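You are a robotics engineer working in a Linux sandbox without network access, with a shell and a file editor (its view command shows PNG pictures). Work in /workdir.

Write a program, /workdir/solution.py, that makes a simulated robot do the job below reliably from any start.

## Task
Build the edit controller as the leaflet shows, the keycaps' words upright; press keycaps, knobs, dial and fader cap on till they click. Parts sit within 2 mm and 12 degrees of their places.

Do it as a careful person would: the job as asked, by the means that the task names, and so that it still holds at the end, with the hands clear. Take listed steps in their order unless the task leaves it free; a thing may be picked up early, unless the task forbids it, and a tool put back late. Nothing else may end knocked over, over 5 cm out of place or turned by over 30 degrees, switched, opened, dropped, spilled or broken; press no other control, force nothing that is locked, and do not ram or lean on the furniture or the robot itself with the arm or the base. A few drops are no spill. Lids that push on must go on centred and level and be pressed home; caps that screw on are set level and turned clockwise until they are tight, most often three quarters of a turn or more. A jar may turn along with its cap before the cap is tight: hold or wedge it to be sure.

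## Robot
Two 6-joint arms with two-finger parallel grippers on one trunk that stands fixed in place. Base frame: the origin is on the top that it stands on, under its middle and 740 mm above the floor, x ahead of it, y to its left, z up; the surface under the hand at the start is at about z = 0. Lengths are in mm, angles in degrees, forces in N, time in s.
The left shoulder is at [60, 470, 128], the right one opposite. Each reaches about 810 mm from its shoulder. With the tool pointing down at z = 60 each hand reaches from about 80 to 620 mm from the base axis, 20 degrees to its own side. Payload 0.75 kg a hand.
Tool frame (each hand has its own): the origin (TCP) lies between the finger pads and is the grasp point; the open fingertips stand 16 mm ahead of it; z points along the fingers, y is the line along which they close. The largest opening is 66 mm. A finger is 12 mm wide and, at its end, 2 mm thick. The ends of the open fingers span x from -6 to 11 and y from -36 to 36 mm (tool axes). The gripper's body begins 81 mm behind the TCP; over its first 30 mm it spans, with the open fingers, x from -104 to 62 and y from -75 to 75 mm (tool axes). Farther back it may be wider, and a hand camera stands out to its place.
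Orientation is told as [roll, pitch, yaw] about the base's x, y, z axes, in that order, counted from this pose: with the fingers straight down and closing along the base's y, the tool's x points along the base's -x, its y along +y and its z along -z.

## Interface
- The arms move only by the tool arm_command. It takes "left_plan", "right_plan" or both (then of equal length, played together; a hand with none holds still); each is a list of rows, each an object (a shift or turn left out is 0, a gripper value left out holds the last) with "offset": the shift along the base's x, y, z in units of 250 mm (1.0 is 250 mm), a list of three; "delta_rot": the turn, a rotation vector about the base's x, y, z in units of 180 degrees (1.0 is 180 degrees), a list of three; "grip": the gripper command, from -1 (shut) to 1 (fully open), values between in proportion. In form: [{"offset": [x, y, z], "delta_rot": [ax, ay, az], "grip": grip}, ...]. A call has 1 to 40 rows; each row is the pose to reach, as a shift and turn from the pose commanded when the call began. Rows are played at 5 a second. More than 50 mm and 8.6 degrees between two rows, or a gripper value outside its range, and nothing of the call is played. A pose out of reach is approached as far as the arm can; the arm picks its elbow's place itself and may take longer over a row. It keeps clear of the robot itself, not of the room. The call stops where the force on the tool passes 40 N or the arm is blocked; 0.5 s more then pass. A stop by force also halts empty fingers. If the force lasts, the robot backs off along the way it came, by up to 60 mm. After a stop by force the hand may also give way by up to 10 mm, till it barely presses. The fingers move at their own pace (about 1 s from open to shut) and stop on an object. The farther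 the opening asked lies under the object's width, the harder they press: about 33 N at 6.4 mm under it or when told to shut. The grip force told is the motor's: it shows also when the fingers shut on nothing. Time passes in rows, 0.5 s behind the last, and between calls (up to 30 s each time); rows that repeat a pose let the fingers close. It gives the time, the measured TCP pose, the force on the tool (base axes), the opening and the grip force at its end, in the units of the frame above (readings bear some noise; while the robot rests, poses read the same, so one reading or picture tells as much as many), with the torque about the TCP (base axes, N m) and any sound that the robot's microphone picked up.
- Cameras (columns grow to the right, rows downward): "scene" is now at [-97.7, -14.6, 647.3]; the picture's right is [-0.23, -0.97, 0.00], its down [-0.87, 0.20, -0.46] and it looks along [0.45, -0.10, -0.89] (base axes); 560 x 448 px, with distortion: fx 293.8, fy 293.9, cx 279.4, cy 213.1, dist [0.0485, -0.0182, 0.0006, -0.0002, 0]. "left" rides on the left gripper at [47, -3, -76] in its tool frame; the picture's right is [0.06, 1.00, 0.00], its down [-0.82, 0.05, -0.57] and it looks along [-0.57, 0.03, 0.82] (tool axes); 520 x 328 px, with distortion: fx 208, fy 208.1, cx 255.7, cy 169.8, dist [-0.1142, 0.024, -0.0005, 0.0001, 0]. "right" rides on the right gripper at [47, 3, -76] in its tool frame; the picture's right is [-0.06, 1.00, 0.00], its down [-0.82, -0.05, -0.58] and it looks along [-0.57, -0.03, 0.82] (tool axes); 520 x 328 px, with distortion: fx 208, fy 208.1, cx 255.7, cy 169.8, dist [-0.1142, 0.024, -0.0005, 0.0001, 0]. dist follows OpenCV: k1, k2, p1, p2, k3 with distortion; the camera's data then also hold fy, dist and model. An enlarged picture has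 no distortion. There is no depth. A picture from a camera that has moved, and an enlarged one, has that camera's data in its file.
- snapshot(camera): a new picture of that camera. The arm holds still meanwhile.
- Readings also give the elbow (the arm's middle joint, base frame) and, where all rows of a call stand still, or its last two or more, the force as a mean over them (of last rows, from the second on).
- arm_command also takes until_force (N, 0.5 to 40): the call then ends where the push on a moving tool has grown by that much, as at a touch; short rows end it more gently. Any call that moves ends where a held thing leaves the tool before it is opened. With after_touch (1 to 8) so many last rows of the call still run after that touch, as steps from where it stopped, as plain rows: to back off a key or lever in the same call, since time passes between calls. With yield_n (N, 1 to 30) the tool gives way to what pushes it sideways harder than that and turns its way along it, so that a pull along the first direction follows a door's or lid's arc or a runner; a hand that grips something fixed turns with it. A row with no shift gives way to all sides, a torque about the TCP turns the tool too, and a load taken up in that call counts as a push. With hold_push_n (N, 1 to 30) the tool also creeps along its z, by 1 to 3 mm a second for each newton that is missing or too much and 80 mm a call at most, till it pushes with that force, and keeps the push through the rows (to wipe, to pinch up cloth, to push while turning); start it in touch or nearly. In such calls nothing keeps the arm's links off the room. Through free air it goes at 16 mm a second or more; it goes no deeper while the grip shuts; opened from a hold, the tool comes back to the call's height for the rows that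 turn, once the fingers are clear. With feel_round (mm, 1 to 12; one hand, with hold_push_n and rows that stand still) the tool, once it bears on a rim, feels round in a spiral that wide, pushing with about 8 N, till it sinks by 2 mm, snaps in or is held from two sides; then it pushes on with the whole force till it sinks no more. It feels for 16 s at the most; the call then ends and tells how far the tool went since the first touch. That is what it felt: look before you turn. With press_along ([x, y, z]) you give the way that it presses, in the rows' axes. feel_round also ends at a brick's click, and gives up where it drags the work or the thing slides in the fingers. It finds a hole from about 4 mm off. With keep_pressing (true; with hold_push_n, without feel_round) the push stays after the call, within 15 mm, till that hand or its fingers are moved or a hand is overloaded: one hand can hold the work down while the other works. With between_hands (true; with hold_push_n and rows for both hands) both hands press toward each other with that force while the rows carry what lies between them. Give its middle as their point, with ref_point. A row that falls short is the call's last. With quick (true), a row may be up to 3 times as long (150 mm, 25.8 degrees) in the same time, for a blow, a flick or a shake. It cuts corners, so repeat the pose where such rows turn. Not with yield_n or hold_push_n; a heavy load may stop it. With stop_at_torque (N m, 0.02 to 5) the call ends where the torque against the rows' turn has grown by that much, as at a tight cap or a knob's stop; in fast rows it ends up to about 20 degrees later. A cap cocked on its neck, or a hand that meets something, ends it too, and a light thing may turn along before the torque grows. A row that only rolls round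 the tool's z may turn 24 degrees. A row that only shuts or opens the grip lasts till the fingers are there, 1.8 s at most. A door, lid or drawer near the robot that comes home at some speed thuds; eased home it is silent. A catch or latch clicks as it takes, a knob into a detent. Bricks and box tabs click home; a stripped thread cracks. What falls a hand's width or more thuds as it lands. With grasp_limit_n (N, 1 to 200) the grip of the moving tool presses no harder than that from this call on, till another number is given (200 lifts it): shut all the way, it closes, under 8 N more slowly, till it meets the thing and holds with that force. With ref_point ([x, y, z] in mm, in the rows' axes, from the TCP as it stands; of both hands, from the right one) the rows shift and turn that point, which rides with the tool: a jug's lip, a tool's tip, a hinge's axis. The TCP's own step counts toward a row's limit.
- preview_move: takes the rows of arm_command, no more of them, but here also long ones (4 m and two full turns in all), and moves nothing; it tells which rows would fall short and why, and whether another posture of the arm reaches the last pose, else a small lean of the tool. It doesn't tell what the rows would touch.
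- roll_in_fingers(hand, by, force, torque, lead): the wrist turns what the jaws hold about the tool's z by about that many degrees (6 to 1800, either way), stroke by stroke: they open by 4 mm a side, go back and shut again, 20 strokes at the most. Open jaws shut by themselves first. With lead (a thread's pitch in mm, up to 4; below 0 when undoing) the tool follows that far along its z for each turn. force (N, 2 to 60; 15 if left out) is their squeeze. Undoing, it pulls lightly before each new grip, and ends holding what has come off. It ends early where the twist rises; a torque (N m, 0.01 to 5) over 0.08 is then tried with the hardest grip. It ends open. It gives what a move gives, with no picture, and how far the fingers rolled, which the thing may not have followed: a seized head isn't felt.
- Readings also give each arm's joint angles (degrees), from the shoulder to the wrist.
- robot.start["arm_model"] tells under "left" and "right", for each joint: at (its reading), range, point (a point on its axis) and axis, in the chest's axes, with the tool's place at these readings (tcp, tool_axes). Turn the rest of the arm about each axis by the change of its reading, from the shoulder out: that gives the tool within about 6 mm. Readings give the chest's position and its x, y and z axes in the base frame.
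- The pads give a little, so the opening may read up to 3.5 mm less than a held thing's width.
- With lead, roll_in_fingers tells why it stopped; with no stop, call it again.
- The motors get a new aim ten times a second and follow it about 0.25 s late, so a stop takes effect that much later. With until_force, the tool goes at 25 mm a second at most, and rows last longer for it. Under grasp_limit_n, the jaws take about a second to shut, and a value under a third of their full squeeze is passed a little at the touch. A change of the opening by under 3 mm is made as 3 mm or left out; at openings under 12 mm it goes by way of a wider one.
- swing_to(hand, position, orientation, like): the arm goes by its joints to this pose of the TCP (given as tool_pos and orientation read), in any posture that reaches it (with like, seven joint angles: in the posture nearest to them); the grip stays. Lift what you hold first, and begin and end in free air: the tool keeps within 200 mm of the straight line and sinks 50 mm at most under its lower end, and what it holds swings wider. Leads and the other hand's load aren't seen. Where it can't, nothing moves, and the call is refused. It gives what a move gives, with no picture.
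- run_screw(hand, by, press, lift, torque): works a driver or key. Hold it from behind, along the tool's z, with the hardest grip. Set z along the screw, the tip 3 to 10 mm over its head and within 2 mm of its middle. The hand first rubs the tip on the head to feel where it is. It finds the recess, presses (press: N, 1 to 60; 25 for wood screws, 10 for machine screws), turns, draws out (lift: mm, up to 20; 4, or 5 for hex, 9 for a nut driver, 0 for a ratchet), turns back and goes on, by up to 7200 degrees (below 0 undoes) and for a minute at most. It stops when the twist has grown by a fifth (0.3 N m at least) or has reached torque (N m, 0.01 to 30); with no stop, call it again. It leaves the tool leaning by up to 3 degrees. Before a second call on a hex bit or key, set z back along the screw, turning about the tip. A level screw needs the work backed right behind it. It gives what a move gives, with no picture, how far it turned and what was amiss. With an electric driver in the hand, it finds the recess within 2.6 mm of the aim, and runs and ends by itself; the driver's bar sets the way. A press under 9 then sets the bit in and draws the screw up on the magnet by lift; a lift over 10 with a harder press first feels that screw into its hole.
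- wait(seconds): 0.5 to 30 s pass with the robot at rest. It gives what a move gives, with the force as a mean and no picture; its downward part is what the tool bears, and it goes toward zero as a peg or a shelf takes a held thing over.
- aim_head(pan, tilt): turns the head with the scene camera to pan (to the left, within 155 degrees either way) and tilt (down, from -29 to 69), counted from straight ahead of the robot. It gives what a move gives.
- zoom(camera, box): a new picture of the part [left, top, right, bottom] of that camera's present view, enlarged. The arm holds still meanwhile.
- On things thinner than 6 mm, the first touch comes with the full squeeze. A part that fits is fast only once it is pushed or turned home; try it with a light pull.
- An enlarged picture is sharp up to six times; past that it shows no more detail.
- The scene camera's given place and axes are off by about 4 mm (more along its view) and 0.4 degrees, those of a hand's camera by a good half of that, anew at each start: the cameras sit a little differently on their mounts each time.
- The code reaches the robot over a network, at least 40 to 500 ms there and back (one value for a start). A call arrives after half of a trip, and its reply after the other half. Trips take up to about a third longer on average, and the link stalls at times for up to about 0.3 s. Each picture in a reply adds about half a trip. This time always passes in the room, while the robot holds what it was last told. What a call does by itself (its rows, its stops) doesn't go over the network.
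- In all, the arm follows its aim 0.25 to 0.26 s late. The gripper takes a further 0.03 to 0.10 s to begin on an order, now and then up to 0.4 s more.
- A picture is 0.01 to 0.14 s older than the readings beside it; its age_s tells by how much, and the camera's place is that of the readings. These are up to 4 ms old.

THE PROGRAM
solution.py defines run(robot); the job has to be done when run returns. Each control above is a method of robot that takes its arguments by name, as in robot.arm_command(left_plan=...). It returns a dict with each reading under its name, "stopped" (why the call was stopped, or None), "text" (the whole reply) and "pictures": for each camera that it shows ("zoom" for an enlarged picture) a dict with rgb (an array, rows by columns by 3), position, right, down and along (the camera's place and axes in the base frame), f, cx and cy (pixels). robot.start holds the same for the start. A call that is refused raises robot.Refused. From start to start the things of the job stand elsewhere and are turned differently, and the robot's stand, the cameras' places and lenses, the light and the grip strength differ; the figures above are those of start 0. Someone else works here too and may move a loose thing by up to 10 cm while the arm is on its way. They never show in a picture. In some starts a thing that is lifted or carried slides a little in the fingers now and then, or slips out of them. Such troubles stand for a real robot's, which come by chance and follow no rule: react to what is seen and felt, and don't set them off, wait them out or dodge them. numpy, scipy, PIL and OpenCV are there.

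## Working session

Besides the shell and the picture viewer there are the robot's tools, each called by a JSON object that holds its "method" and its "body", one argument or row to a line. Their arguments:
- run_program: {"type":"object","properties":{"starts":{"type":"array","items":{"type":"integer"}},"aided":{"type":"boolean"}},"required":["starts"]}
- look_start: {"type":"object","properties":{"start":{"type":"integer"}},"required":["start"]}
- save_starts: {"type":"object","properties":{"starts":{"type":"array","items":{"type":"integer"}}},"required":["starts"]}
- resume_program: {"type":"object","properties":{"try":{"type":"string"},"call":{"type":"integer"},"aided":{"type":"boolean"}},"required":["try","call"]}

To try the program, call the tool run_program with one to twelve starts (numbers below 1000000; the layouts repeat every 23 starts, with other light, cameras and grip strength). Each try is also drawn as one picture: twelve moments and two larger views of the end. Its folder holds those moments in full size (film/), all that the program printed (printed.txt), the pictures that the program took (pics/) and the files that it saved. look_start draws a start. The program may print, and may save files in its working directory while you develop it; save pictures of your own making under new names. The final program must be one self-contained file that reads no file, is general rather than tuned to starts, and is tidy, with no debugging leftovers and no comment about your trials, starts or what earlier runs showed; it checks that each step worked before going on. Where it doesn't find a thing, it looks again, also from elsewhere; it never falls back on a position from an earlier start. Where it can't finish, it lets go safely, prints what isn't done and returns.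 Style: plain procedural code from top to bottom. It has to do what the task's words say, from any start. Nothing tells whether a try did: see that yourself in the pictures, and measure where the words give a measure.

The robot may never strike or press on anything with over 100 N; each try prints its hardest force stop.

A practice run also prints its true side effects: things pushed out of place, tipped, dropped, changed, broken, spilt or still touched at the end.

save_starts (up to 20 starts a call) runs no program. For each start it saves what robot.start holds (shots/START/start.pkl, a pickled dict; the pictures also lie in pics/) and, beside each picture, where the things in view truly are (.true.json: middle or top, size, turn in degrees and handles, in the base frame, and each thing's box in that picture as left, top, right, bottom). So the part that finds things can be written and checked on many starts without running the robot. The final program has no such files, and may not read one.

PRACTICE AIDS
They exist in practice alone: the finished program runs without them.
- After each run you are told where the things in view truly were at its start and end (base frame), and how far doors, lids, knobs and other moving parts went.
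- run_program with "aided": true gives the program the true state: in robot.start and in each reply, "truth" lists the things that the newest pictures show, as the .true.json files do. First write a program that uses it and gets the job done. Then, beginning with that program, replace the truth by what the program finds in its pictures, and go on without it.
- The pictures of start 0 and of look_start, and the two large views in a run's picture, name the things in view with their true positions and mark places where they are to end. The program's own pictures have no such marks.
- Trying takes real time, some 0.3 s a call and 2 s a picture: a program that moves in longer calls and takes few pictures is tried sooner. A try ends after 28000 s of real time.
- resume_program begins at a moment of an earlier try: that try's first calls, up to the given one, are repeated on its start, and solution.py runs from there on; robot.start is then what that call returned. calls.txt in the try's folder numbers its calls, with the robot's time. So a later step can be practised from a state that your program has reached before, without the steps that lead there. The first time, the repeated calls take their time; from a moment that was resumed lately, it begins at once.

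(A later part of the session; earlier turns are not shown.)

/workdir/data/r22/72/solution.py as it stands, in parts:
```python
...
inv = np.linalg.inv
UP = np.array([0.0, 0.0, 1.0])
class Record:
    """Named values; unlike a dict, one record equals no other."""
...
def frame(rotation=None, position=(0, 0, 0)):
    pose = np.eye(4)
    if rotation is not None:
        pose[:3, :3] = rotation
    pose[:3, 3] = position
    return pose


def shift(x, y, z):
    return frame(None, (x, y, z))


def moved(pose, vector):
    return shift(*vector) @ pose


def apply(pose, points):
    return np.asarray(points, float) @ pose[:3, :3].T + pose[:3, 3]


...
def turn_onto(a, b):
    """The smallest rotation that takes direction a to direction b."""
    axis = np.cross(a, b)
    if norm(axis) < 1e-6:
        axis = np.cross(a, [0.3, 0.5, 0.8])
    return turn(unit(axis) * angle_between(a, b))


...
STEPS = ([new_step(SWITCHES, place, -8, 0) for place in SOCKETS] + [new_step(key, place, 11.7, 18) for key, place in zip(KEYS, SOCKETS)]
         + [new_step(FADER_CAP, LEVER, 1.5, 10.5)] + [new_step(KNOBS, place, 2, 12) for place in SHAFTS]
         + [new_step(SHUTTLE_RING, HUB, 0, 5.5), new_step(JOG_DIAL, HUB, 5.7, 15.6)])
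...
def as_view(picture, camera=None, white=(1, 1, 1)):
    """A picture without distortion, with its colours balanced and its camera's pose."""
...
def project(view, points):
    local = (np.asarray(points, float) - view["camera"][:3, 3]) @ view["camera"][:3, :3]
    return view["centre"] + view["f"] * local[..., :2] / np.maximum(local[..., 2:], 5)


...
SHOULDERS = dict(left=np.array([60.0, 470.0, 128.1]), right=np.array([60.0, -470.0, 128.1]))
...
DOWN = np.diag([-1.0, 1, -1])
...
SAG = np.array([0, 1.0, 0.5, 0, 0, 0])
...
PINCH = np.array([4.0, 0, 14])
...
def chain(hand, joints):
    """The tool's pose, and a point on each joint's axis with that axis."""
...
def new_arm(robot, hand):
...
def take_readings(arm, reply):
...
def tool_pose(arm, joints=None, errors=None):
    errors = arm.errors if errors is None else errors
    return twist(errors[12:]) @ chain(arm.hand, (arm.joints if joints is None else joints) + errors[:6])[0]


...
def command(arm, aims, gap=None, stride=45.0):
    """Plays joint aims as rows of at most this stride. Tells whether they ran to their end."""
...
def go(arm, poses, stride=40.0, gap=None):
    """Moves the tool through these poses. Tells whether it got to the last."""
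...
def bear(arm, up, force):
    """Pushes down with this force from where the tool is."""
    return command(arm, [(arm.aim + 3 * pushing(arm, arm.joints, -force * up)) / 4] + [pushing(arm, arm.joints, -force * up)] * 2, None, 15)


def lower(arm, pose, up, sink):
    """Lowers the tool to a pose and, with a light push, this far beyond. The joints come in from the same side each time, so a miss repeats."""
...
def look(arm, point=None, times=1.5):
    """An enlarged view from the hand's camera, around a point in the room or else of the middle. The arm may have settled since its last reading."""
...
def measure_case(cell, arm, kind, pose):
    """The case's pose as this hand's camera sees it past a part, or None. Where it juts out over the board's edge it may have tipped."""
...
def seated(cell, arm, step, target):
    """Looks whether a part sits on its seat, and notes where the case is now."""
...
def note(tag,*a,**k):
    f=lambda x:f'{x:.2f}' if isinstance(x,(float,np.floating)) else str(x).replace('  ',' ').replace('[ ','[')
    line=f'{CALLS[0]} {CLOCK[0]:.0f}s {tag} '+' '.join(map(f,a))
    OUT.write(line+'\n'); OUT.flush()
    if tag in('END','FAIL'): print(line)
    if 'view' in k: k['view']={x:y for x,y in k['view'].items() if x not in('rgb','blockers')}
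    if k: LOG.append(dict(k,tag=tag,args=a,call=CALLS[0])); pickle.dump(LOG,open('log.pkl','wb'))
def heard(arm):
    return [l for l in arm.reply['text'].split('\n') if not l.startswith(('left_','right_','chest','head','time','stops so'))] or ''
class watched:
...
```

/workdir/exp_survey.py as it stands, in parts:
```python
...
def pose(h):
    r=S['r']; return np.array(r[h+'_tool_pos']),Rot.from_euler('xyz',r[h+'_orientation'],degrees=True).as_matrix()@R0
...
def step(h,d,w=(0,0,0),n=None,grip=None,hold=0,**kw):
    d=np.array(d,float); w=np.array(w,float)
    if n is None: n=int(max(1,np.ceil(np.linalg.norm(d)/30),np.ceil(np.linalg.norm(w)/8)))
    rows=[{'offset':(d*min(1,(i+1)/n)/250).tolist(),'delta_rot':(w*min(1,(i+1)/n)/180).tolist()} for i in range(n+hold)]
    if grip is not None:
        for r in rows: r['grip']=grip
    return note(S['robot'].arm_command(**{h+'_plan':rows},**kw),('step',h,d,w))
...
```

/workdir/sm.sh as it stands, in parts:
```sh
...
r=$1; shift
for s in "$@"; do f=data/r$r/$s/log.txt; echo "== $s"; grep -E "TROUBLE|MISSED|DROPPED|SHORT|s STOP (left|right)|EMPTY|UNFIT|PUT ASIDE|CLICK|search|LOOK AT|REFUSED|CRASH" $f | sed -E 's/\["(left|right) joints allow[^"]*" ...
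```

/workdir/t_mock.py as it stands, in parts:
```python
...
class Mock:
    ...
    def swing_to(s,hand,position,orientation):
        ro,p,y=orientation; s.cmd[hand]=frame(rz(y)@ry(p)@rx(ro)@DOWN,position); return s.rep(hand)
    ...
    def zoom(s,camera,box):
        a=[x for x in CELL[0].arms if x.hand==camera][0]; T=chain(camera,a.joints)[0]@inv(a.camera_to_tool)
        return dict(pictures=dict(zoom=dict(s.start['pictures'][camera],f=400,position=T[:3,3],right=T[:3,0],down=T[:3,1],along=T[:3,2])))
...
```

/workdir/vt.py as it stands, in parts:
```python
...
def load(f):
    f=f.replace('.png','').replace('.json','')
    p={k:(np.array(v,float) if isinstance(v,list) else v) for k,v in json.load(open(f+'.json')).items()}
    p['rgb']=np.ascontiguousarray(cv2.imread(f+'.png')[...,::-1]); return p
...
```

```bash
cd /workdir; cat build.py; grep calibrated data/r22/89/log.txt; ls runs | tail -15; python3 - <<'E'
import pickle,numpy as np
np.set_printoptions(precision=5,suppress=True,linewidth=200)
L=pickle.load(open('data/r22/89/log.pkl','rb'))
print(set(l['tag'] for l in L))
for l in L:
    if l['call'] in (600,601): print(l['tag'],l['call'],{k:v for k,v in l.items() if k not in('view','args')})
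E
cat src/g_parts.py | sed -n 130,207p
```

```text
import glob,sys,re
s=''.join(open(f).read() for f in sorted(glob.glob('/workdir/src/*.py')))
if '--final' in sys.argv: s=''.join(l for l in s.splitlines(True) if not l.rstrip().endswith('#D'))
else:
    for f in ['/workdir/debug.py']+sys.argv[1:]: s+='\n\n'+open(f).read()
s=s.rstrip()+'\n'
compile(s,'solution.py','exec'); open('/workdir/solution.py','w').write(s); print(s.count('\n'),'lines')
34 40s calibrated left 7 [0.4 0.6 0.7 0.5 0.6 0.8 0.7] [0. -0.4 -0.1 0.6 0.8 3.8 -1.6 1.4 3.4 -0. -0.2 0.  0.9 -4. -5.6 -0.1 -0.2 -0. ]
51 67s calibrated right 8 [0.9 1. 0.8 0.6 0.8 1.3 0.6 0.5] [-0.3 0.5 0.2 0.2 0.6 0.3 1.6 -1.7 0.3 0.2 0.2 0.  2.8 -2.4 -1.8 -0.4 -0.7 0. ]
021_start62
021_start65
021_start68
022_start72
022_start73
022_start75
022_start77
022_start78
022_start79
022_start81
022_start83
022_start86
022_start87
022_start89
022_start90
{'hold', 'after', 'case', 'see', 'survey'}
case 600 {'guess': array([[ -0.74047,  -0.6694 ,  -0.06012, 224.93014],
       [  0.67068,  -0.74174,  -0.0017 , -60.43214],
       [ -0.04345,  -0.04158,   0.99819,  43.23891],
       [  0.     ,   0.     ,   0.     ,   1.     ]]), 'pose': array([[ -0.73927,  -0.67032,  -0.06447, 224.90554],
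       [  0.6718 ,  -0.74073,  -0.0017 , -60.64665],
       [ -0.04662,  -0.04456,   0.99792,  43.24017],
       [  0.     ,   0.     ,   0.     ,   1.     ]]), 'hiding': array([[  0.30657,   0.94995,  -0.06012, 115.38577],
       [ -0.9517 ,   0.30703,  -0.0017 , -20.63832],
       [  0.01684,   0.05774,   0.99819,  38.71306],
       [  0.     ,   0.     ,   0.     ,   1.     ]]), 'kind': 'knob', 'tool': array([[  0.21306,   0.97514,   0.06084, 111.22914],
       [  0.9769 ,  -0.21367,   0.00356, -22.7029 ],
       [  0.01647,   0.05868,  -0.99814,  97.31281],
       [  0.     ,   0.     ,   0.     ,   1.     ]]), 'gap': 28.8, 'done': 14, 'tag': 'case', 'call': 600}
after 601 {'guess': array([[  0.30506,   0.95015,  -0.06447, 115.44172],
       [ -0.95216,   0.3056 ,  -0.0017 , -20.68822],
       [  0.01809,   0.0619 ,   0.99792,  38.24067],
       [  0.     ,   0.     ,   0.     ,   1.     ]]), 'pose': array([[  0.31564,   0.94636,  -0.06915, 115.28392],
       [ -0.94878,   0.31584,  -0.0083 , -20.70052],
       [  0.01399,   0.06822,   0.99757,  39.86902],
       [  0.     ,   0.     ,   0.     ,   1.     ]]), 'tag': 'after', 'call': 601}
    return kind.count - sum(one.kind is kind for one in cell.done + cell.parts + [arm.held for arm in cell.arms if arm.held])


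def find_parts(cell, view, kinds):
    """Adds the missing parts of these kinds that show in a view to the loose parts."""
    eye = view["camera"][:3, 3]
    scale = view["f"] / norm(eye - (cell.board[:3, 3] if eye[2] > 400 else on_level(view, np.array(view["rgb"].shape[1::-1]) / 2, 20)))
    taken = [(step.kind, cell.case @ step.seat) for step in cell.done] + [(part.kind, part.pose) for part in cell.parts]
    open_leads = [(kind, pixel, point, (None, 0.0)) for kind in kinds if missing(cell, kind) for pixel, point in leads(view, kind, scale)]
    for group, least in ((0, 0.78), (1, 0.7), (2, 0.55)):
        hulls = [piece(None, apply(pose, kind.points)) for kind, pose in taken] + [piece(None, circle(115, 0) + circle(115, 25))]
        tried = []
        for kind, pixel, point, best in open_leads:
            place = on_level(view, pixel[None], 0)
            behind = apply(inv(cell.board), place[0])[0] > BOARD_SIZE[0] / 2 + 35
            if missing(cell, kind) and ray(view, pixel)[2] < -0.3 and not covered(place, eye, hulls)[0] and not (behind and group):
                pose, score = locate(cell, view, kind, pixel, point, (group,))
                if pose is not None:
                    score *= score > 0.8 or all(norm(apply(pose, kind.middle) - spot) > 15 for spot in cell.empty)
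                    score -= 0.1 * behind + 0.3 * ramp(hidden_share(view, kind, pose), 0, 0.15)
                tried.append((kind, pixel, point, max(best, (pose, score), key=lambda r: r[1])))
        open_leads = sorted(tried, key=lambda lead: -lead[3][1])
        for kind, _, _, (pose, score) in open_leads:
            if score > least and missing(cell, kind) and all(norm(apply(pose, kind.middle) - apply(there, other.middle))
                                                             > 0.4 * (kind.size.min() + other.size.min()) + 2 for other, there in taken):
                pose, certain, _ = read_faces(view, kind, pose)
                cell.parts.append(Record(kind=kind, pose=pose, known=certain and abs(pose[2, 2]) > 0.99 and score > 0.78, looks=[], seen_close=False))
                note("part", kind.name, score, middle(cell.parts[-1]), angle_between(pose[:3, 2], UP), certain)  #D
                taken.append((kind, pose))


def mounted_shapes(cell):
    return [(step.kind.shape, step.seat) for step in cell.done]


def head_view(cell):
    """Looks over the table with the arms out of the way, and notes where the case is. Returns the view, or None without a case."""
    for arm in cell.arms:
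        park(arm)
    picture = wide_picture(cell.robot)
    if cell.board is None:
        view = as_view(picture)
        case, score = find_case(view, [])
        if score < 0.6:
            return None
        board = find_board(view, case)[0]
        cell.board = frame(rz(turn_vector(board)[2]), (board[0, 3], board[1, 3], BOARD_HEIGHT))
        cell.eye, cell.white = cell.board @ inv(board) @ view["camera"], case_colour(view, case)
    view = as_view(picture, cell.eye, cell.white)
    case, score = find_case(view, mounted_shapes(cell), cell.case)
    note("survey", score, untwist(case), untwist(cell.board), view=view, pose=case, board=cell.board)  #D
    if score < 0.6:
        return None
    cell.case = case
    return view


def take_stock(cell, view):
    """Finds the loose parts anew, but for those just seen from close by, and checks that what only rests on the case is still there."""
    cell.parts = [part for part in cell.parts if part.seen_close]
    find_parts(cell, view, KINDS)
    for step in list(cell.done):
        seat = cell.case @ step.seat
        others = [(one.kind.shape, cell.case @ one.seat) for one in cell.done if one is not step] + [(one.kind.shape, one.pose) for one in cell.parts]
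        if not step.clicks and all(norm((pose - seat)[:2, 3]) > 20 for _, pose in others):
            score = fit(view, step.kind.shape, seat, [0.7, 0.7, 0.7, 1, 1, 2], others, 0, (2, 1.5, 1, 1), 2.5)[1]
            note("still", step.kind.name, score)  #D
            if score < 0.45:
                cell.done.remove(step)
                find_parts(cell, view, [step.kind])


def survey(cell):
    view = head_view(cell)
    if view is not None:
        take_stock(cell, view)
```

```bash
cd /workdir; cat src/i_plan.py; sed -n 1,129p src/g_parts.py; cat src/h_faces.py
```

```text
# ---------------------------------------------------------------- planning how to take a part

STANDOFF = 38.0
POLE = np.array([-10.0, 0])
# The outline of a finger at several depths: z, least and greatest x, and thickness.
FINGER = ((16, -1, 9, 2), (11, -2.5, 10, 4), (5, -5, 11, 6.4), (-2, -7, 12.5, 9.2), (-10, -10, 15, 12.4), (-22, -15, 17.5, 17), (-42, -22, 22, 25),
          (-48, -23, 28, 45), (-70, -32, 32, 45))
FINGER_POINTS = np.array([(x, y, z) for z, low, high, thick in FINGER for x in (low, (low + high) / 2, high) for y in (min(1.9 - 0.12 * z, 4), thick)])
BODY_POINTS = np.array([(x, y, z) for x, z, half in ((-104, -95, 22), (-104, -125, 22), (-64, -110, 22), (-32, -81, 75), (32, -81, 75), (62, -78, 16))
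                        for y in (-half, 0, half)])
# The points of the hand that come nearest to the arm's own foot.
BULK = np.array([(0, 30, -40), (0, -30, -40), (-58, 0, -98)] + [(x, y, -110) for x in (-35, 35) for y in (-23, 23)])


def surroundings(cell, but=None):
    """What the hand has to keep clear of: firm things, loose parts, and the leaflet that leans back behind the board."""
    loose = [part.kind.solid @ inv(part.pose) for part in cell.parts if part is not but]
    wall = cell.board @ frame(ry(23), (BOARD_SIZE[0] / 2 + 10, 0, -BOARD_HEIGHT))
    return Record(firm=firm_solids(cell), loose=np.vstack(loose + [np.zeros((0, 10, 4))]), wall=inv(wall)[0])


def crowding(room, tool, gap):
    """The cost of having the hand at this pose, by how near it comes to things."""
    finger = FINGER_POINTS + (0, gap / 2, 0)
    points = apply(tool, np.vstack([finger, finger * (1, -1, 1), BODY_POINTS]))
    margins = np.r_[np.tile((16 - finger[:, 2]) / 25, 2), np.full(len(BODY_POINTS), 5)]
    firm, loose = [(clearance(points, solids) - margins).min() for solids in (room.firm, room.loose)]
    return (np.interp(firm, (-4, 0, 1.5, 4), (100, 20, 2, 0)) + np.interp(loose, (-6, -1, 1.5, 6), (40, 8, 2, 0))
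            + max((points @ room.wall[:3] + room.wall[3]).max() + 10, 0) / 4)


def strain(arm, tool):
    """The cost of a tool pose, and of the one from which it is approached, by how near the joints come to their ends and the arm to the robot."""
    cost = 0.0
    for pose in (tool, tool @ shift(0, 0, -STANDOFF)):
        joints = joints_for(arm, pose)
        share = np.abs(2 * joints - LOWEST - HIGHEST) / (HIGHEST - LOWEST)
        shoulder, wrist = SHOULDERS[arm.hand][:2] - POLE, apply(pose, (0, 0, -199.7))[:2] - POLE
        nearest = shoulder + (wrist - shoulder) * np.clip(shoulder @ (shoulder - wrist) / norm(wrist - shoulder) ** 2, 0, 1)
        foot = norm(apply(pose, BULK) - SHOULDERS[arm.hand] * (1, 1, 0.2), axis=1).min()
        if share.max() >= 1 or foot < 145 or norm(nearest) < 75 or (wrist[0] < 0 and wrist[1] * shoulder[1] < 0):
            return np.inf
        cost += (ramp(share, 0.6, 1) ** 2).sum() + 0.1 * share[5] + 20 * ramp(foot, 180, 145) ** 2 + 14 * ramp(joints[2], 40, 26)
    return cost


def tilt_cost(tilt):
    return abs(tilt) / 40 + 1.5 * ((tilt + 4) / 48) ** 4


def grasps(kind, pose, tilts):
    """The tool poses that pinch a part, each with the width between the fingers and the tool's tilt. The rubber ring is taken by its wall."""
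    if kind.sides:
        lines = [(pose[:3, k], kind.size[k]) for k in range(2 if kind is SWITCHES else 3)]
    elif kind is SHUTTLE_RING:
        lines = [(pose[:3, :3] @ rz(spin)[:, 0], RING_WALL) for spin in range(0, 360, 30)]
    elif abs(pose[2, 2]) > 0.99:
        lines = [(pose[:3, :3] @ rz(spin)[:, 0], kind.size[0]) for spin in range(0, 180, 15 if len(tilts) == 1 else 30)]
    else:
        lines = [(unit(np.cross(pose[:3, 2], UP)), kind.size[0]), (pose[:3, 2], kind.size[2])]
    for (line, width), side in itertools.product(lines, (1, -1)):
        if abs(line[2]) < 0.45:
            down = unit(line * line[2] - UP)
            point = apply(pose, kind.grip) + line * (kind.size[0] - width) / 2 * (kind is SHUTTLE_RING)
            for tilt in tilts:
                axes = np.c_[np.cross(side * line, down), side * line, down] @ ry(tilt)
                yield frame(axes, point - axes @ PINCH), width, tilt


def takes(cell, part, room, tilts, limit):
    """The ways in which an arm can take a part."""
    found = []
    for tool, width, tilt in grasps(part.kind, part.pose, tilts):
        for arm in cell.arms:
            failed = sum(other is arm and norm(untwist(inv(pose) @ tool) / (15, 15, 15, 20, 20, 20)) < 1 for other, pose in cell.failures)
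            cost = strain(arm, tool) + tilt_cost(tilt) + 7 * failed
            if cost < limit:
                price, gap = min((crowding(room, tool, min(width + more, 66)) + price, min(width + more, 66)) for more, price in ((16, 0), (9, 1.5)))
                if cost + price < limit:
                    found.append(Record(arm=arm, part=part, tool=tool, width=width, gap=gap, hold=inv(tool) @ part.pose, cost=cost + price, release=None))
    return found


def best_seat(cell, room, arm, step, hold, width):
    """Of the turns that look alike on the seat, the one that suits the arm best: its cost and the part's pose in the case's frame."""
    options = []
    for spin in range(0, 360, 360 if step.kind.word else 360 // (step.kind.sides or 12)):
        target = step.seat @ frame(rz(spin))
        tool = cell.case @ target @ inv(hold)
        cost = strain(arm, tool)
        options.append((cost + crowding(room, tool, min(width + 8, 66)) if cost < np.inf else cost, target))
    return min(options, key=lambda option: option[0])


def rests(kind, hold):
    """The ways to set a held part down: the cost, the tool's tilt, the side that will lie below, and the turns still needed then."""
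    if kind.sides:
        sides = [side * np.eye(3)[k] for k in (0, 1) for side in (1, -1)]
    else:
        sides = [side * unit(np.cross(UP, hold[1, :3] if abs(hold[1, 2]) < 0.7 else hold[0, :3])) for side in (1, -1)]
    for below, needed in [(-UP, 0)] + [(side, 1) for side in sides if kind is not SHUTTLE_RING] + [(UP, 2)] * (kind is not SWITCHES):
        down = hold[:3, :3] @ below
        if abs(down[1]) < 0.25:
            level = -np.degrees(np.arctan2(down[0], down[2]))
            across = np.abs(np.cross(below, hold[1, :3]))
            slack = 0.45 * np.degrees(np.arctan2(across ** 2 @ kind.size - 5.2, below ** 2 @ kind.size))
            for share in (0, 0.5, 1):
                tilt = level - np.sign(level) * min(share * slack, abs(level))
                if -55 <= tilt <= 46:
                    yield tilt_cost(tilt) + 2 * share, tilt, below, needed


def free_spots(cell, room, arm, part, step):
    """Open places on the board or on the table before it, at which this arm can leave a part for one that reaches the seat."""
    spots = np.array([(x, y, 0.0) for x in range(70, 391, 15) for y in range(-380, 341, 15)])
    local = apply(inv(cell.board), spots)
    beyond = (np.abs(local[:, :2]) - np.divide(BOARD_SIZE, 2)).max(1)
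    spots[:, 2] = BOARD_HEIGHT * (beyond < 0)
    others = np.vstack([room.firm[:2], room.firm[4:], room.loose])
    free = np.minimum(clearance(spots + 8 * UP, others), np.abs(beyond) + 12 * (beyond < 0)) - part.kind.size.max() / 2
    seat = apply(cell.case, step.seat[:3, 3])
    reach = {hand: norm((spots - shoulder)[:, :2], axis=1) for hand, shoulder in SHOULDERS.items()}
    onward = np.min([ramp(reach[hand], 480, 600) + ramp(norm((seat - shoulder)[:2]), 540, 570) for hand, shoulder in SHOULDERS.items()], axis=0)
    cost = (8 * ramp(free, 55, 12) ** 2 + 8 * onward + 8 * ramp(reach[arm.hand], 480, 600) + norm(spots - part.pose[:3, 3], axis=1) / 300
            + 3 * ramp(norm(spots[:, :2], axis=1), 150, 70) + 100 * ((free < 14) | (local[:, 0] > BOARD_SIZE[0] / 2) | (reach[arm.hand] < 220)))
    chosen = []
    while len(chosen) < 6 and cost.min() < 100:
        chosen.append(spots[cost.argmin()])
        cost[norm(spots - chosen[-1], axis=1) < 40] = 100
    return chosen


def placings(room, move, spot, tilt, below):
    """The ways to leave a part on a spot, cheapest first: the cost, its pose when let go, and its pose at rest."""
    kind, found = move.part.kind, []
    for yaw in range(0, 360, 20):
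        axes = rz(yaw) @ DOWN @ ry(tilt) @ move.hold[:3, :3]
        release, rest = [frame(a, spot - (a @ kind.grip) * (1, 1, 0) - (kind.points @ a[2]).min() * UP) for a in (axes, turn_onto(axes @ below, -UP) @ axes)]
        cost = strain(move.arm, release @ inv(move.hold))
        if cost < np.inf:
            found.append((cost + crowding(room, release @ inv(move.hold), min(move.width + 12, 66)), release, rest))
    return sorted(found, key=lambda one: one[0])


def best_move(cell, room, part, step, stops, limit):
    """The best way to take a part so that it gets to its seat after being set down so many times, or None."""
    upright = part.pose[2, 2] > 0.99
    if stops == 0:
        moves = takes(cell, part, room, (0,), limit) if upright else []
        for move in moves:
            move.cost += best_seat(cell, room, move.arm, step, move.hold, move.width)[0]
        return min([move for move in moves if move.cost < limit], key=lambda move: move.cost, default=None)
    moves = takes(cell, part, room, (0, -20, 20, -35, 35) if upright else range(-55, 46, 5), limit)
    choices = sorted(((move.cost + cost + 3 * needed, move, tilt, below) for move in moves for cost, tilt, below, needed in rests(part.kind, move.hold)
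                      if needed < stops), key=lambda choice: choice[0])
    spots = {arm.hand: free_spots(cell, room, arm, part, step) for arm in cell.arms} if choices else {}
    tries = 40 if stops == 1 else 6
    for cost, move, tilt, below in choices[:16]:
        options = sorted(((price + rank / 2, release, rest) for rank, spot in enumerate(spots[move.arm.hand])
                          for price, release, rest in placings(room, move, spot, tilt, below)[:4] if price < limit / 2), key=lambda option: option[0])
        for price, release, rest in options[:min(tries, 8 if stops == 1 else 3)]:
            tries -= 1
            if best_move(cell, room, Record(kind=part.kind, pose=rest), step, stops - 1, limit):
                move.release, move.rest, move.cost = release, rest, cost + price
                return move
    return None


def plan(cell, parts, step, fewest):
    """The next move toward a step: with as few stops as can be, but the fewest at least, and as far from other things as can be."""
    for limit, stops in itertools.product((10, 22, 60), range(fewest, 4)):
        moves = [move for move in (best_move(cell, surroundings(cell, part), part, step, stops, limit) for part in parts) if move]
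        if moves:
            return min(moves, key=lambda move: move.cost)
    return None
# ---------------------------------------------------------------- finding the parts

BODY_SPOTS = np.array(list(itertools.product((-0.4, -0.15, 0.15, 0.4), repeat=3)))


def firm_solids(cell):
    """The head's pole with its foot, the table, the board, the case, and what is mounted on that."""
    fixed = np.array([prism(115, 0, 0, 25), prism(70, 0, 0, 700), prism(4000, 4000, -200, 0), prism(*BOARD_SIZE, -BOARD_HEIGHT, 0) @ inv(cell.board)])
    return np.vstack([fixed, CASE_SOLID @ inv(cell.case)] + [step.kind.solid @ inv(cell.case @ step.seat) for step in cell.done])


def clearance(points, solids):
    """How far each point is at least from these solids; below zero inside them."""
    return (solids[..., :3] @ points.T + solids[..., 3:]).max(1).min(0, initial=1000)


def middle(part):
    return apply(part.pose, part.kind.middle)


def come_to_rest(solids, view, kind, pose):
    """Slides a part along the line of sight to where it rests on one of the solids, past those that it only brushes."""
    centre = apply(pose, kind.middle)
    sight = unit(centre - view["camera"][:3, 3])
    rates = (solids[..., :3] @ sight)[..., None] + 1e-9
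    crossings = -(solids[..., :3] @ apply(pose, kind.skin).T + solids[..., 3:]) / rates
    enter, leave = np.where(rates < 0, crossings, -np.inf).max(1), np.where(rates > 0, crossings, np.inf).min(1)
    first, last = np.where(enter < leave, enter, np.inf).min(1), np.where(enter < leave, leave, -np.inf).max(1)
    touches = [k for k in np.argsort(first) if first[k] < np.inf and not ((first < first[k] - 1) & (last > first[k])).any()]
    borne = [k for k in touches if (solids[k, :8] @ np.r_[centre + first[k] * sight, 1]).max() < 1]
    return moved(pose, sight * first[(borne + touches)[0]]) if touches else pose


def leads(view, kind, scale):
    """Where a part of this kind may be: pixels, each with the point of the part that would show there. scale is in pixels a mm."""
    shrink = min(1.0, 1 / scale)
    rgb = cv2.resize(view["rgb"], None, fx=shrink, fy=shrink, interpolation=cv2.INTER_AREA)
    signs = [(kind.colour, kind.size[:2].mean() / 3, kind.size[2] * (1 if kind is JOG_DIAL else 0.65))]
    if kind is SWITCHES:
        signs = [("brown", 3.5, 21), ("light", 5, 13)]
    found = []
    for colour, radius, height in signs:
        if colour in HUES:
            like = likeness(rgb, colour)
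        else:
            like = rgb.min(-1) / 140 if colour == "light" else -np.log(rgb.max(-1) + 30)
        radius *= scale * shrink
        blob = cv2.GaussianBlur(like, (0, 0), radius) - cv2.GaussianBlur(like, (0, 0), 2 * radius)
        rows, columns = np.nonzero((blob == cv2.dilate(blob, np.ones((2 * int(radius) + 3,) * 2))) & (blob > 0.04))
        order = np.argsort(-blob[rows, columns])[:kind.count + (4 if colour in HUES else 14)]
        found += [((np.array([columns[k], rows[k]]) + 0.5) / shrink - 0.5, height * UP) for k in order]
    return found


def attitudes(kind):
    """The ways a part can be turned, in groups: upright, lying or upside down, and leaning."""
    spins = np.arange(0, 360 / kind.sides, 15) if kind.sides else [0]
    yaws = np.arange(0, 360 if kind is SWITCHES else 180, 15)
    lying = [rz(yaw) @ rx(90) @ rz(spin) for yaw in yaws for spin in ((0, 90) if kind.sides == 2 else (0,))]
    upturned = [rz(spin) @ rx(180) for spin in spins] if kind in (FADER_CAP, JOG_DIAL) else []
    tilts = (22, 45, 68, 112, 135) if kind in (SWITCHES, FADER_CAP) else (22, 45, 68)
    leaning = [rz(yaw) @ rx(tilt) @ rz(spin - yaw) for tilt in tilts for yaw in np.arange(0, 360, 45 if tilt == 22 else 30) for spin in spins[::2]]
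    return [rz(spin) for spin in spins], (lying if kind is not SHUTTLE_RING else []) + upturned, leaning


def about_middle(pose, kind, spread):
    """Turns a covariance in the room's axes, about a part's middle, into one for twists of its pose."""
    change = np.kron(np.eye(2), pose[:3, :3].T)
    change[:3, 3:] = np.radians(np.cross(np.eye(3), kind.middle)) @ pose[:3, :3].T
    return change @ spread @ change.T


def refine(solids, view, kind, pose, leaning, blockers):
    """Fits a resting part more closely; unless it leans, it only slides and turns on its support."""
    scale = view["f"] / norm(pose[:3, 3] - view["camera"][:3, 3])
    score = 0.0
    for widths in (np.array([1.2, 0.8, 0.6]) * scale, np.maximum(np.array([0.5, 0.35]) * scale, 0.8)):
        pose = come_to_rest(solids, view, kind, pose)
        spread = np.diag(np.square([3, 3, 2, 8, 8, 8] if leaning else [3, 3, 0.3, 0.2, 0.2, 8]))
        pose, score, _ = fit(view, kind.shape, pose, about_middle(pose, kind, spread), blockers, 0, widths, 1.3 * scale)
    return pose, score * ramp(len(outline(view, kind.shape, pose, blockers, scale)[0]) / kind.size.max(), 0.8, 2)


def lookalike(cell, view, kind, pose):
    """What comes off the score of a fit that lies, in the picture, on a mounted part of the same kind or on a part of another colour."""
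    eye = view["camera"][:3, 3]
    twins = [piece(None, apply(cell.case @ step.seat, kind.points)) for step in cell.done if step.kind is kind]
    body = sample(view["rgb"], project(view, apply(pose, (kind.middle + BODY_SPOTS * kind.size)[None])))
    shares = {other.colour: likeness(body, other.colour).mean() for other in KEYS + [FADER_CAP, kind] if other.colour in HUES}
    foreign = (max(shares.values()) - shares.get(kind.colour, 0)) * (kind is not SHUTTLE_RING)
    return 0.25 * covered(2 * apply(pose, [kind.middle]) - eye, eye, twins, 2)[0] + 0.6 * ramp(foreign, 0.1, 0.4)


def locate(cell, view, kind, pixel, point, groups):
    """The best pose for a part of this kind, of which this point shows at this pixel, and how well it fits."""
    blockers, solids = view["blockers"] + [(CASE[:1], cell.case)], firm_solids(cell)[2:]
    near = (solids[..., :3] @ on_level(view, pixel, 45) + solids[..., 3]).max(1) < 45
    solids, best = solids[near | (np.arange(len(solids)) < 2)], (None, 0.0)
    for group in groups:
        tries = []
        for axes in attitudes(kind)[group]:
            pose = come_to_rest(solids, view, kind, frame(axes, on_level(view, pixel, 30) - axes @ point))
            scale = view["f"] / norm(pose[:3, 3] - view["camera"][:3, 3])
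            places, normals, materials = outline(view, kind.shape, pose, blockers, 2.2 * scale)
            if len(places) >= 10:
                pixels = project(view, apply(pose, places))
                offset, strength = best_shift(view, pixels, normals, materials, max(int(kind.size.max() / 4 * scale), 2), max(int(scale / 1.5), 1))
                tries.append((strength, moved(pose, view["camera"][:3, :2] @ offset / scale)))
        for _, pose in sorted(tries, key=lambda one: -one[0])[:2 + 2 * group]:
            pose, score = refine(solids, view, kind, pose, group == 2, blockers)
            score += 0.1 * ramp(read_faces(view, kind, pose)[2], 0.5, 0.7) * bool(kind.word) - 0.04 * group - lookalike(cell, view, kind, pose)
            if score > best[1]:
                best = pose, score
        if best[1] > (0.92 if kind.word else 0.8):
            break
    return best


def hidden_share(view, kind, pose):
    """How much of a part would be outside the picture or behind the fingers."""
    spots = apply(pose, kind.middle + BODY_SPOTS * kind.size)
    hidden = ~inside(view, project(view, spots))
    for shape, there in view["blockers"]:
        hidden |= covered(apply(inv(there), spots), apply(inv(there), view["camera"][:3, 3]), shape, 1.0)
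    return hidden.mean()


def missing(cell, kind):
    """How many parts of a kind are neither mounted, nor held, nor known to lie somewhere."""


# ---------------------------------------------------------------- telling top from bottom, and reading the words

def face_drawing(kind, top):
    """What a part's top or underside shows, brighter or darker than the rest, at four pixels a mm."""
    drawing = np.zeros((56, 76) if kind.word else (28, 56) if kind.sides else (44, 44), np.float32)
    y, x = (np.indices(drawing.shape) - (np.array(drawing.shape)[:, None, None] - 1) / 2) / 4
    if not top:
        drawing[np.hypot(x, y) < 3.2 if not kind.sides else (np.abs(x) < 3.3) & (np.abs(y) < (3.3 if kind.word else 1.7))] = -1
    elif kind is FADER_CAP:
        drawing[np.abs(y) < 0.8] = 1
    elif kind.word:
        ink = cv2.putText(np.zeros((200, 600), np.uint8), kind.word, (30, 150), cv2.FONT_HERSHEY_SIMPLEX, 5, 255, 20 if len(kind.word) > 3 else 25)
        left, up, width, height = cv2.boundingRect(ink)
        across, high = {2: (38, 26), 3: (68, 24), 4: (68, 18)}[len(kind.word)]
        ink = cv2.resize(ink[up:up + height, left:left + width], (across, high), interpolation=cv2.INTER_AREA) / 255
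        drawing[28 - high // 2:28 + high // 2, 38 - across // 2:38 + across // 2] = ink if kind.colour in ("green", "red", "blue") else -ink
    return drawing


def face_match(view, kind, pose):
    """How well the face that is turned to the camera matches its drawing, and how squarely it is seen."""
    eye = apply(inv(pose), view["camera"][:3, 3]) - kind.middle
    top = eye[2] > 0
    drawing = face_drawing(kind, top)
    rows, columns = (np.indices(np.add(drawing.shape, 12)) - (np.array(drawing.shape)[:, None, None] + 11) / 2) / 4
    points = np.stack([columns, rows * (-1 if top else 1), np.full(rows.shape, kind.size[2] * top)], -1)
    patch = sample(view["rgb"], project(view, apply(pose, points)))
    patch = np.log((patch.min(-1) if drawing.max() > 0 else patch.mean(-1)) + 10)
    patch, drawing = [cv2.GaussianBlur(one, (0, 0), 1.3) - cv2.GaussianBlur(one, (0, 0), 12) for one in (patch, drawing)]
    squareness = abs(unit(eye - np.sign(eye[2]) * kind.middle)[2]) * (abs(eye[2]) > kind.middle[2])
    if not drawing.any():
        return None, squareness
    contrast = cv2.matchTemplate(patch, drawing, cv2.TM_CCOEFF).max() / (drawing ** 2).sum()
    return cv2.matchTemplate(patch, drawing, cv2.TM_CCOEFF_NORMED).max() * ramp(contrast, 0.03, 0.15), squareness


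def read_faces(view, kind, pose):
    """Turns a pose, which fits a part's outline, so that it fits its marks too. Also tells whether that is certain, and the match."""
    if kind in (SWITCHES, SHUTTLE_RING, JOG_DIAL):
        return pose, True, 0.0
    centre = shift(*kind.middle)
    options = [pose @ centre @ frame(rx(flip) @ rz(spin)) @ inv(centre) for flip in (0, 180) for spin in ((0, 90, 180, 270) if kind.word else (0,))]
    matches, squareness = zip(*[face_match(view, kind, option) for option in options])
    matches = np.array([0.5 if match is None else match for match in matches])
    best = matches.argmax()
    word_shows = (view["camera"][:3, 3] - options[best][:3, 3]) @ options[best][:3, 2] > kind.middle[2]
    rivals = [match for k, match in enumerate(matches) if k != best and (word_shows or options[k][:3, 2] @ options[best][:3, 2] < 0)]
    return options[best], bool(squareness[0] > 0.45 and matches[best] > 0.45 and matches[best] - max(rivals) > 0.08), matches[best]
```

```bash
cd /workdir; cat > exp7.py <<'E'
def show(robot, tag, arm):
    p=robot.zoom(camera='scene', box=BOX[0])
    for t in p.get('truth') or []:
        if 'knob' in str(t.get('name')) or 'case' in str(t.get('name')) or 'controller' in str(t.get('name')):
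            note('TRUTH',tag,{k:v for k,v in t.items() if k not in('box',)})
    look(arm,None,1.25)
BOX=[None]
def _run(robot):
    robot=watched(robot)
    start=dict(robot.wait(seconds=0.5))
    start['pictures']={h:robot.snapshot(camera=h)['pictures'][h] for h in('left','right','scene')}
    robot.start=start
    px=project(as_view(start['pictures']['scene']),(125,-30,45.))
    BOX[0]=np.r_[px-(60,48),px+(60,48)].round().astype(int).tolist()
    arms=[new_arm(robot,h) for h in SHOULDERS]
    arms[0].errors=np.array([0,-0.4,-0.1,0.6,0.8,3.8,-1.6,1.4,3.4,0,-0.2,0,0.9,-4,-5.6,-0.1,-0.2,0])
    arms[1].errors=np.array([-0.3,0.5,0.2,0.2,0.6,0.3,1.6,-1.7,0.3,0.2,0.2,0,2.8,-2.4,-1.8,-0.4,-0.7,0])
    case=np.array([[-0.73927,-0.67032,-0.06447,224.90554],[0.6718,-0.74073,-0.0017,-60.64665],[-0.04662,-0.04456,0.99792,43.24017],[0,0,0,1]])
    case[:3,:3]=Rotation.from_matrix(case[:3,:3]).as_matrix()
    cell=Record(robot=robot,arms=arms,board=shift(290,-50,15),case=case,parts=[],done=STEPS[:14],silent=[],empty=[],failures=[],searches=0)
    arm=arms[0]; step=STEPS[14]
    arm.aim=arm.joints-SAG
    show(robot,'before',arm)
    here=tool_pose(arm)
    go(arm,[here]); pose=chain(arm.hand,arm.aim)[0]
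    take_readings(arm,robot.swing_to(hand=arm.hand,position=pose[:3,3].tolist(),orientation=Rotation.from_matrix(pose[:3,:3]@DOWN).as_euler('xyz',degrees=True).tolist()))
    arm.adrift=False
    note('seated',seated(cell,arm,step,step.seat))
    up,here,clicks=cell.case[:3,2],tool_pose(arm),arm.clicks
    axes=turn_onto(here[:3,2],-up)@here[:3,:3]
    top=apply(cell.case@step.seat,(step.kind.size[2]+1)*UP)
    command(arm,[arm.aim],0)
    lower(arm,frame(axes,top-axes@(PINCH+2*UP)),up,3)
    show(robot,'touch',arm)
    for force in (10,14,18,22,26,28,30,32):
        bear(arm,up,force)
        note('press',force,cell.case[:3,:3].T@(apply(tool_pose(arm),PINCH+2*UP)-top),arm.force,heard(arm))
        if force in (14,22,32) or arm.clicks>clicks: show(robot,force,arm)
        if arm.clicks>clicks: break
    tipped=measure_case(cell,arm,step.kind,cell.case@step.seat)
    if tipped is not None:
        note('tipped',tipped[:3,2],apply(inv(tipped@step.seat),apply(tool_pose(arm),PINCH+2*UP)))
        for force in (22,26,30,32):
            if arm.clicks>clicks: break
            bear(arm,tipped[:3,2],force)
            note('press2',force,apply(inv(tipped@step.seat),apply(tool_pose(arm),PINCH+2*UP)),arm.force,heard(arm))
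        show(robot,'tipped',arm)
    bear(arm,up,2)
    go(arm,[moved(tool_pose(arm),12*up),moved(frame(axes,top-axes@PINCH),30*up)],5)
    show(robot,'after',arm)
    print(open('log.txt').read()[-6000:])
E
python3 build.py exp7.py
```

```text
1698 lines
```

{"method": "resume_program", "body": {
  "try": "022_start89",
  "call": 601,
  "aided": true
}}

```text
start 89: the program ran to its end; ended at 959 s after 38 calls; force stops 0; side effects: none; picture: runs/023_start89/film.png
truly, at the start (base frame, mm): controller case middle [228.0, -56.0, 37.0], turned 138.0 degrees; key switch middle [245.0, 115.0, 28.0], turned 18.0 degrees; key switch middle [262.0, 243.0, 28.0], turned -23.0 degrees; key switch middle [212.0, 104.0, 28.0], turned 87.0 degrees; key switch middle [141.0, 147.0, 9.0], turned -116.0 degrees; key switch middle [235.0, 170.0, 28.0], turned -76.0 degrees; key switch middle [274.0, 153.0, 28.0], turned -71.0 degrees; shuttle ring middle [350.0, -250.0, 21.0], turned -90.0 degrees; keycap middle [273.0, -295.0, 22.0], turned -99.0 degrees; keycap middle [195.0, -231.0, 22.0], turned 48.0 degrees; keycap middle [273.0, -355.0, 22.0], turned -85.0 degrees; keycap middle [197.0, -351.0, 22.0], turned 72.0 degrees; keycap middle [290.0, -227.0, 22.0], turned 120.0 degrees; keycap middle [215.0, -295.0, 22.0], turned -94.0 degrees; jog dial middle [346.0, -361.0, 25.0], turned 174.0 degrees; encoder knob middle [321.0, 158.0, 24.0], turned -28.0 degrees
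truly, at the end (base frame, mm): controller case middle [226.0, -57.0, 37.0], turned 138.0 degrees; key switch middle [255.0, -120.0, 48.0], turned 48.0 degrees; key switch middle [316.0, -105.0, 51.0], turned -42.0 degrees; key switch middle [290.0, -81.0, 50.0], turned 48.0 degrees; key switch middle [263.0, -57.0, 49.0], turned -132.0 degrees; key switch middle [281.0, -144.0, 49.0], turned 48.0 degrees; shuttle ring middle [350.0, -250.0, 21.0], turned -90.0 degrees; keycap middle [280.0, -144.0, 63.0], turned 137.0 degrees; keycap middle [254.0, -120.0, 62.0], turned 138.0 degrees; keycap middle [227.0, -96.0, 61.0], turned 137.0 degrees; keycap middle [315.0, -106.0, 65.0], turned 138.0 degrees; keycap middle [289.0, -81.0, 64.0], turned 138.0 degrees; keycap middle [262.0, -57.0, 63.0], turned 138.0 degrees; jog dial middle [346.0, -361.0, 25.0], turned 174.0 degrees; encoder knob middle [148.0, -47.0, 49.0], turned -75.0 degrees; encoder knob middle [116.0, -17.0, 47.0], turned 12.0 degrees
 9, 'foot_top_z': [31.0, 52.0]}
19 944s press 18 [4.8 1.9 -7.9] [-1.1 -6.3 18.6] ["left joints allow a turn about the tool's z of: [60.0, -180.0]"]
20 945s press 22 [5.2 2.3 -8.7] [-0.8 -5.5 25.6] ["left joints allow a turn about the tool's z of: [60.0, -180.0]"]
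21 945s TRUTH 22 {'name': 'controller case', 'centre': [224.0, -57.0, 40.0], 'size': [260.0, 136.0, 43.0], 'yaw': 137.0, 'tilt': 9, 'foot_top_z': [-2.0, 82.0]}
21 945s TRUTH 22 {'name': 'encoder knob', 'centre': [112.0, -17.0, 40.0], 'size': [21.0, 21.0, 17.0], 'yaw': 12.0, 'tilt': 13, 'foot_top_z': [29.0, 52.0]}
23 946s press 26 [5.2 2.4 -8.7] [-1. -5.1 31.5] ["left joints allow a turn about the tool's z of: [60.0, -180.0]"]
24 948s press 28 [5.2 2.4 -8.7] [-0.8 -4.2 32.9] ["left joints allow a turn about the tool's z of: [60.0, -180.0]"]
25 949s press 30 [5.2 2.5 -8.7] [-0.7 -4.9 35.4] ["left joints allow a turn about the tool's z of: [60.0, -180.0]"]
26 950s press 32 [5.2 2.4 -8.7] [-0.8 -6.9 37.6] ["left joints allow a turn about the tool's z of: [60.0, -180.0]"]
27 950s TRUTH 32 {'name': 'controller case', 'centre': [224.0, -57.0, 40.0], 'size': [260.0, 136.0, 43.0], 'yaw': 137.0, 'tilt': 9, 'foot_top_z': [-2.0, 82.0]}
27 950s TRUTH 32 {'name': 'encoder knob', 'centre': [112.0, -17.0, 40.0], 'size': [21.0, 21.0, 17.0], 'yaw': 12.0, 'tilt': 13, 'foot_top_z': [29.0, 52.0]}
29 950s case 0.90 [2.2 2.  3.1 -3.5 3.9 -0. ]
29 950s tipped [-0.2 -0.  1. ] [2.3 -0.3 16.4]
30 952s press2 22 [2.2 -0.5 16.3] [-1.9 -1.5 23.2] ["left joints allow a turn about the tool's z of: [60.0, -180.0]"]
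31 954s press2 26 [2.2 -0.5 16.4] [-2.2 -4.6 29.1] ["left joints allow a turn about the tool's z of: [60.0, -180.0]"]
32 955s SOUND ['heard: snap'] ['heard']
32 955s press2 30 [1.2 -0.6 16.2] [-2.5 -8. 34. ] ["left joints allow a turn about the tool's z of: [60.0, -180.0]", 'heard: snap']
33 955s TRUTH tipped {'name': 'controller case', 'centre': [224.0, -57.0, 40.0], 'size': [260.0, 136.0, 43.0], 'yaw': 137.0, 'tilt': 9, 'foot_top_z': [-2.0, 82.0]}
33 955s TRUTH tipped {'name': 'encoder knob', 'centre': [113.0, -17.0, 40.0], 'size': [21.0, 21.0, 17.0], 'yaw': 12.0, 'tilt': 9, 'foot_top_z': [30.0, 50.0]}
37 959s TRUTH after {'name': 'controller case', 'centre': [226.0, -57.0, 37.0], 'size': [260.0, 136.0, 43.0], 'yaw': 138.0, 'tilt': 3, 'foot_top_z': [8.0, 65.0]}
37 959s TRUTH after {'name': 'encoder knob', 'centre': [116.0, -17.0, 47.0], 'size': [21.0, 21.0, 17.0], 'yaw': 12.0, 'tilt': 3, 'foot_top_z': [38.0, 57.0]}
```

```bash
cd /workdir; grep "set on knob" data/r22/86/log.txt | sed -E 's/ +/ /g' | cut -c1-150; echo; for s in 73 78; do grep "set on" data/r22/$s/log.txt | sed -E 's/ +/ /g' | cut -c1-150 | awk '{print}' | grep -E "knob|IN |MARK"; done; echo; grep -h "set on" data/r2[12]/*/log.txt | sed -E 's/.*set on ([a-zA-Z ]+) ([0-9]+) .*/\2/' | sort -n | uniq -c
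```

```text
516 961s set on knob 0 [0. 1. 8.4] [-1. -0.6 5.5 -0.4 -0.2 -0.3] [-1.5 0. 3.9]
521 969s set on knob 1 [0. 0.8 8.1] [-0.7 -0.8 5.4 -0.3 -0.3 -0.3] [-0.8 -0.4 3.6]
526 978s set on knob 2 [0.1 0.5 7.7] [-0.8 -1.1 4.6 -0.2 -0.1 -0.2] [-1. -3.5 3.3]
531 986s set on knob 3 [2.8 2.8 9.5] [1.8 1.5 6.7 0. -0.5 -0.2] [1.3 -3.7 8.4]
536 995s set on knob 4 [-0.4 0.3 7.9] [-1.4 -0.8 4.9 -0. -0.3 -0.1] [0.3 -2.9 3.6]
541 1003s set on knob 5 [0.1 0.2 7.3] [-0.8 -1. 3.6 0.1 -0.1 -0.1] [-0.3 0.4 2.6]
546 1012s set on knob 6 [-0. 0.2 7.3] [-0.8 -1.2 4.2 -0.1 -0.4 -0.2] [1.1 -3.9 4.2]
551 1021s set on knob 7 [-0.5 0.5 8. ] [-1.3 -1. 5.3 0.1 -0.3 -0.1] [-0.3 1.8 3.3]
556 1029s set on knob 8 [1.3 -1.7 9.6] [0.8 -2.7 6.6 -0.1 -0.4 -0.2] [1.1 -4.4 8.6]
561 1038s set on knob 9 [-1.3 1.1 9.3] [-2. -0.4 6.2 -0.1 -0.4 -0.2] [-0.1 -5. 8.7]
566 1047s set on knob 10 [-0. -0.4 4.8] [-0.5 -1.6 3.4 0.1 -0.1 -0.2] [0.4 -0.5 1.5]
589 1089s set on knob 0 [1.1 1.3 9.6] [1.1 1.1 9.3 -0.3 -0.6 -0.2] [-0.2 -1.1 9.2]
595 1099s set on knob 1 [-0.1 -0. 3.8] [-0.1 0.1 3.5 -0.6 -0.7 -0.4] [0.3 -6.6 4. ]

297 484s set on IN keycap 0 [-1.6 0.7 6.6] [-1.9 0.9 6.8 -0.8 -0.2 -0.2] [0.3 -1.8 9.2]
304 492s set on IN keycap 1 [-0.8 0.8 1.9] [-0.6 1. 2.1 -0.6 -0.1 -0.1] [2.1 2.8 8.6]
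330 528s set on MARK keycap 0 [-1.7 1.4 6.5] [-1.9 1.3 6.4 -0.7 -0.3 -0.1] [0.9 0.6 7.2]
336 536s set on MARK keycap 1 [-0.5 1.1 1.9] [-0.8 1.2 2.3 -0.2 0. -0.2] [0.5 0.4 2.4]
514 805s set on knob 0 [-0.6 0.2 4.4] [-0.5 0.2 4.5 0.1 -0.2 -0.5] [-0.5 -1.8 0.9]
541 845s set on knob 0 [-0.3 0.5 5.2] [-0.2 0.2 5.5 -0.1 -0.3 -0.5] [-0.7 -1.2 1.9]
328 621s set on IN keycap 0 [2.4 -4.2 6. ] [1.3 -1.5 2.5 0.3 -0.4 -0.3] [-0.3 2. 6.3]
336 636s set on IN keycap 1 [-2.5 -0.1 3.8] [-3.5 1.3 1.1 0.2 -0.3 -0.3] [0.4 0.3 2.5]
344 652s set on IN keycap 2 [-1.6 -1.8 3.1] [-3.1 0.3 -0.8 -0.1 -0. -0.1] [0.4 0.7 2.5]
371 706s set on MARK keycap 0 [-1.3 -1.6 2. ] [-1.3 -1.5 1.9 0.3 -0.3 -0.2] [-1. 0.6 2.4]
548 1028s set on knob 0 [-0. 0.4 5.6] [-0.1 0.2 5.1 0. -0.3 -0.1] [0.7 -2. 2.6]
571 1069s set on knob 0 [0.2 0.4 5.5] [0.1 0.3 5.5 -0.2 -0.2 -0.3] [-1.2 -1. 2.1]

    364 0
    170 1
     24 2
      7 3
      1 4
      1 5
      1 6
      1 7
      1 8
      1 9
      1 10
```

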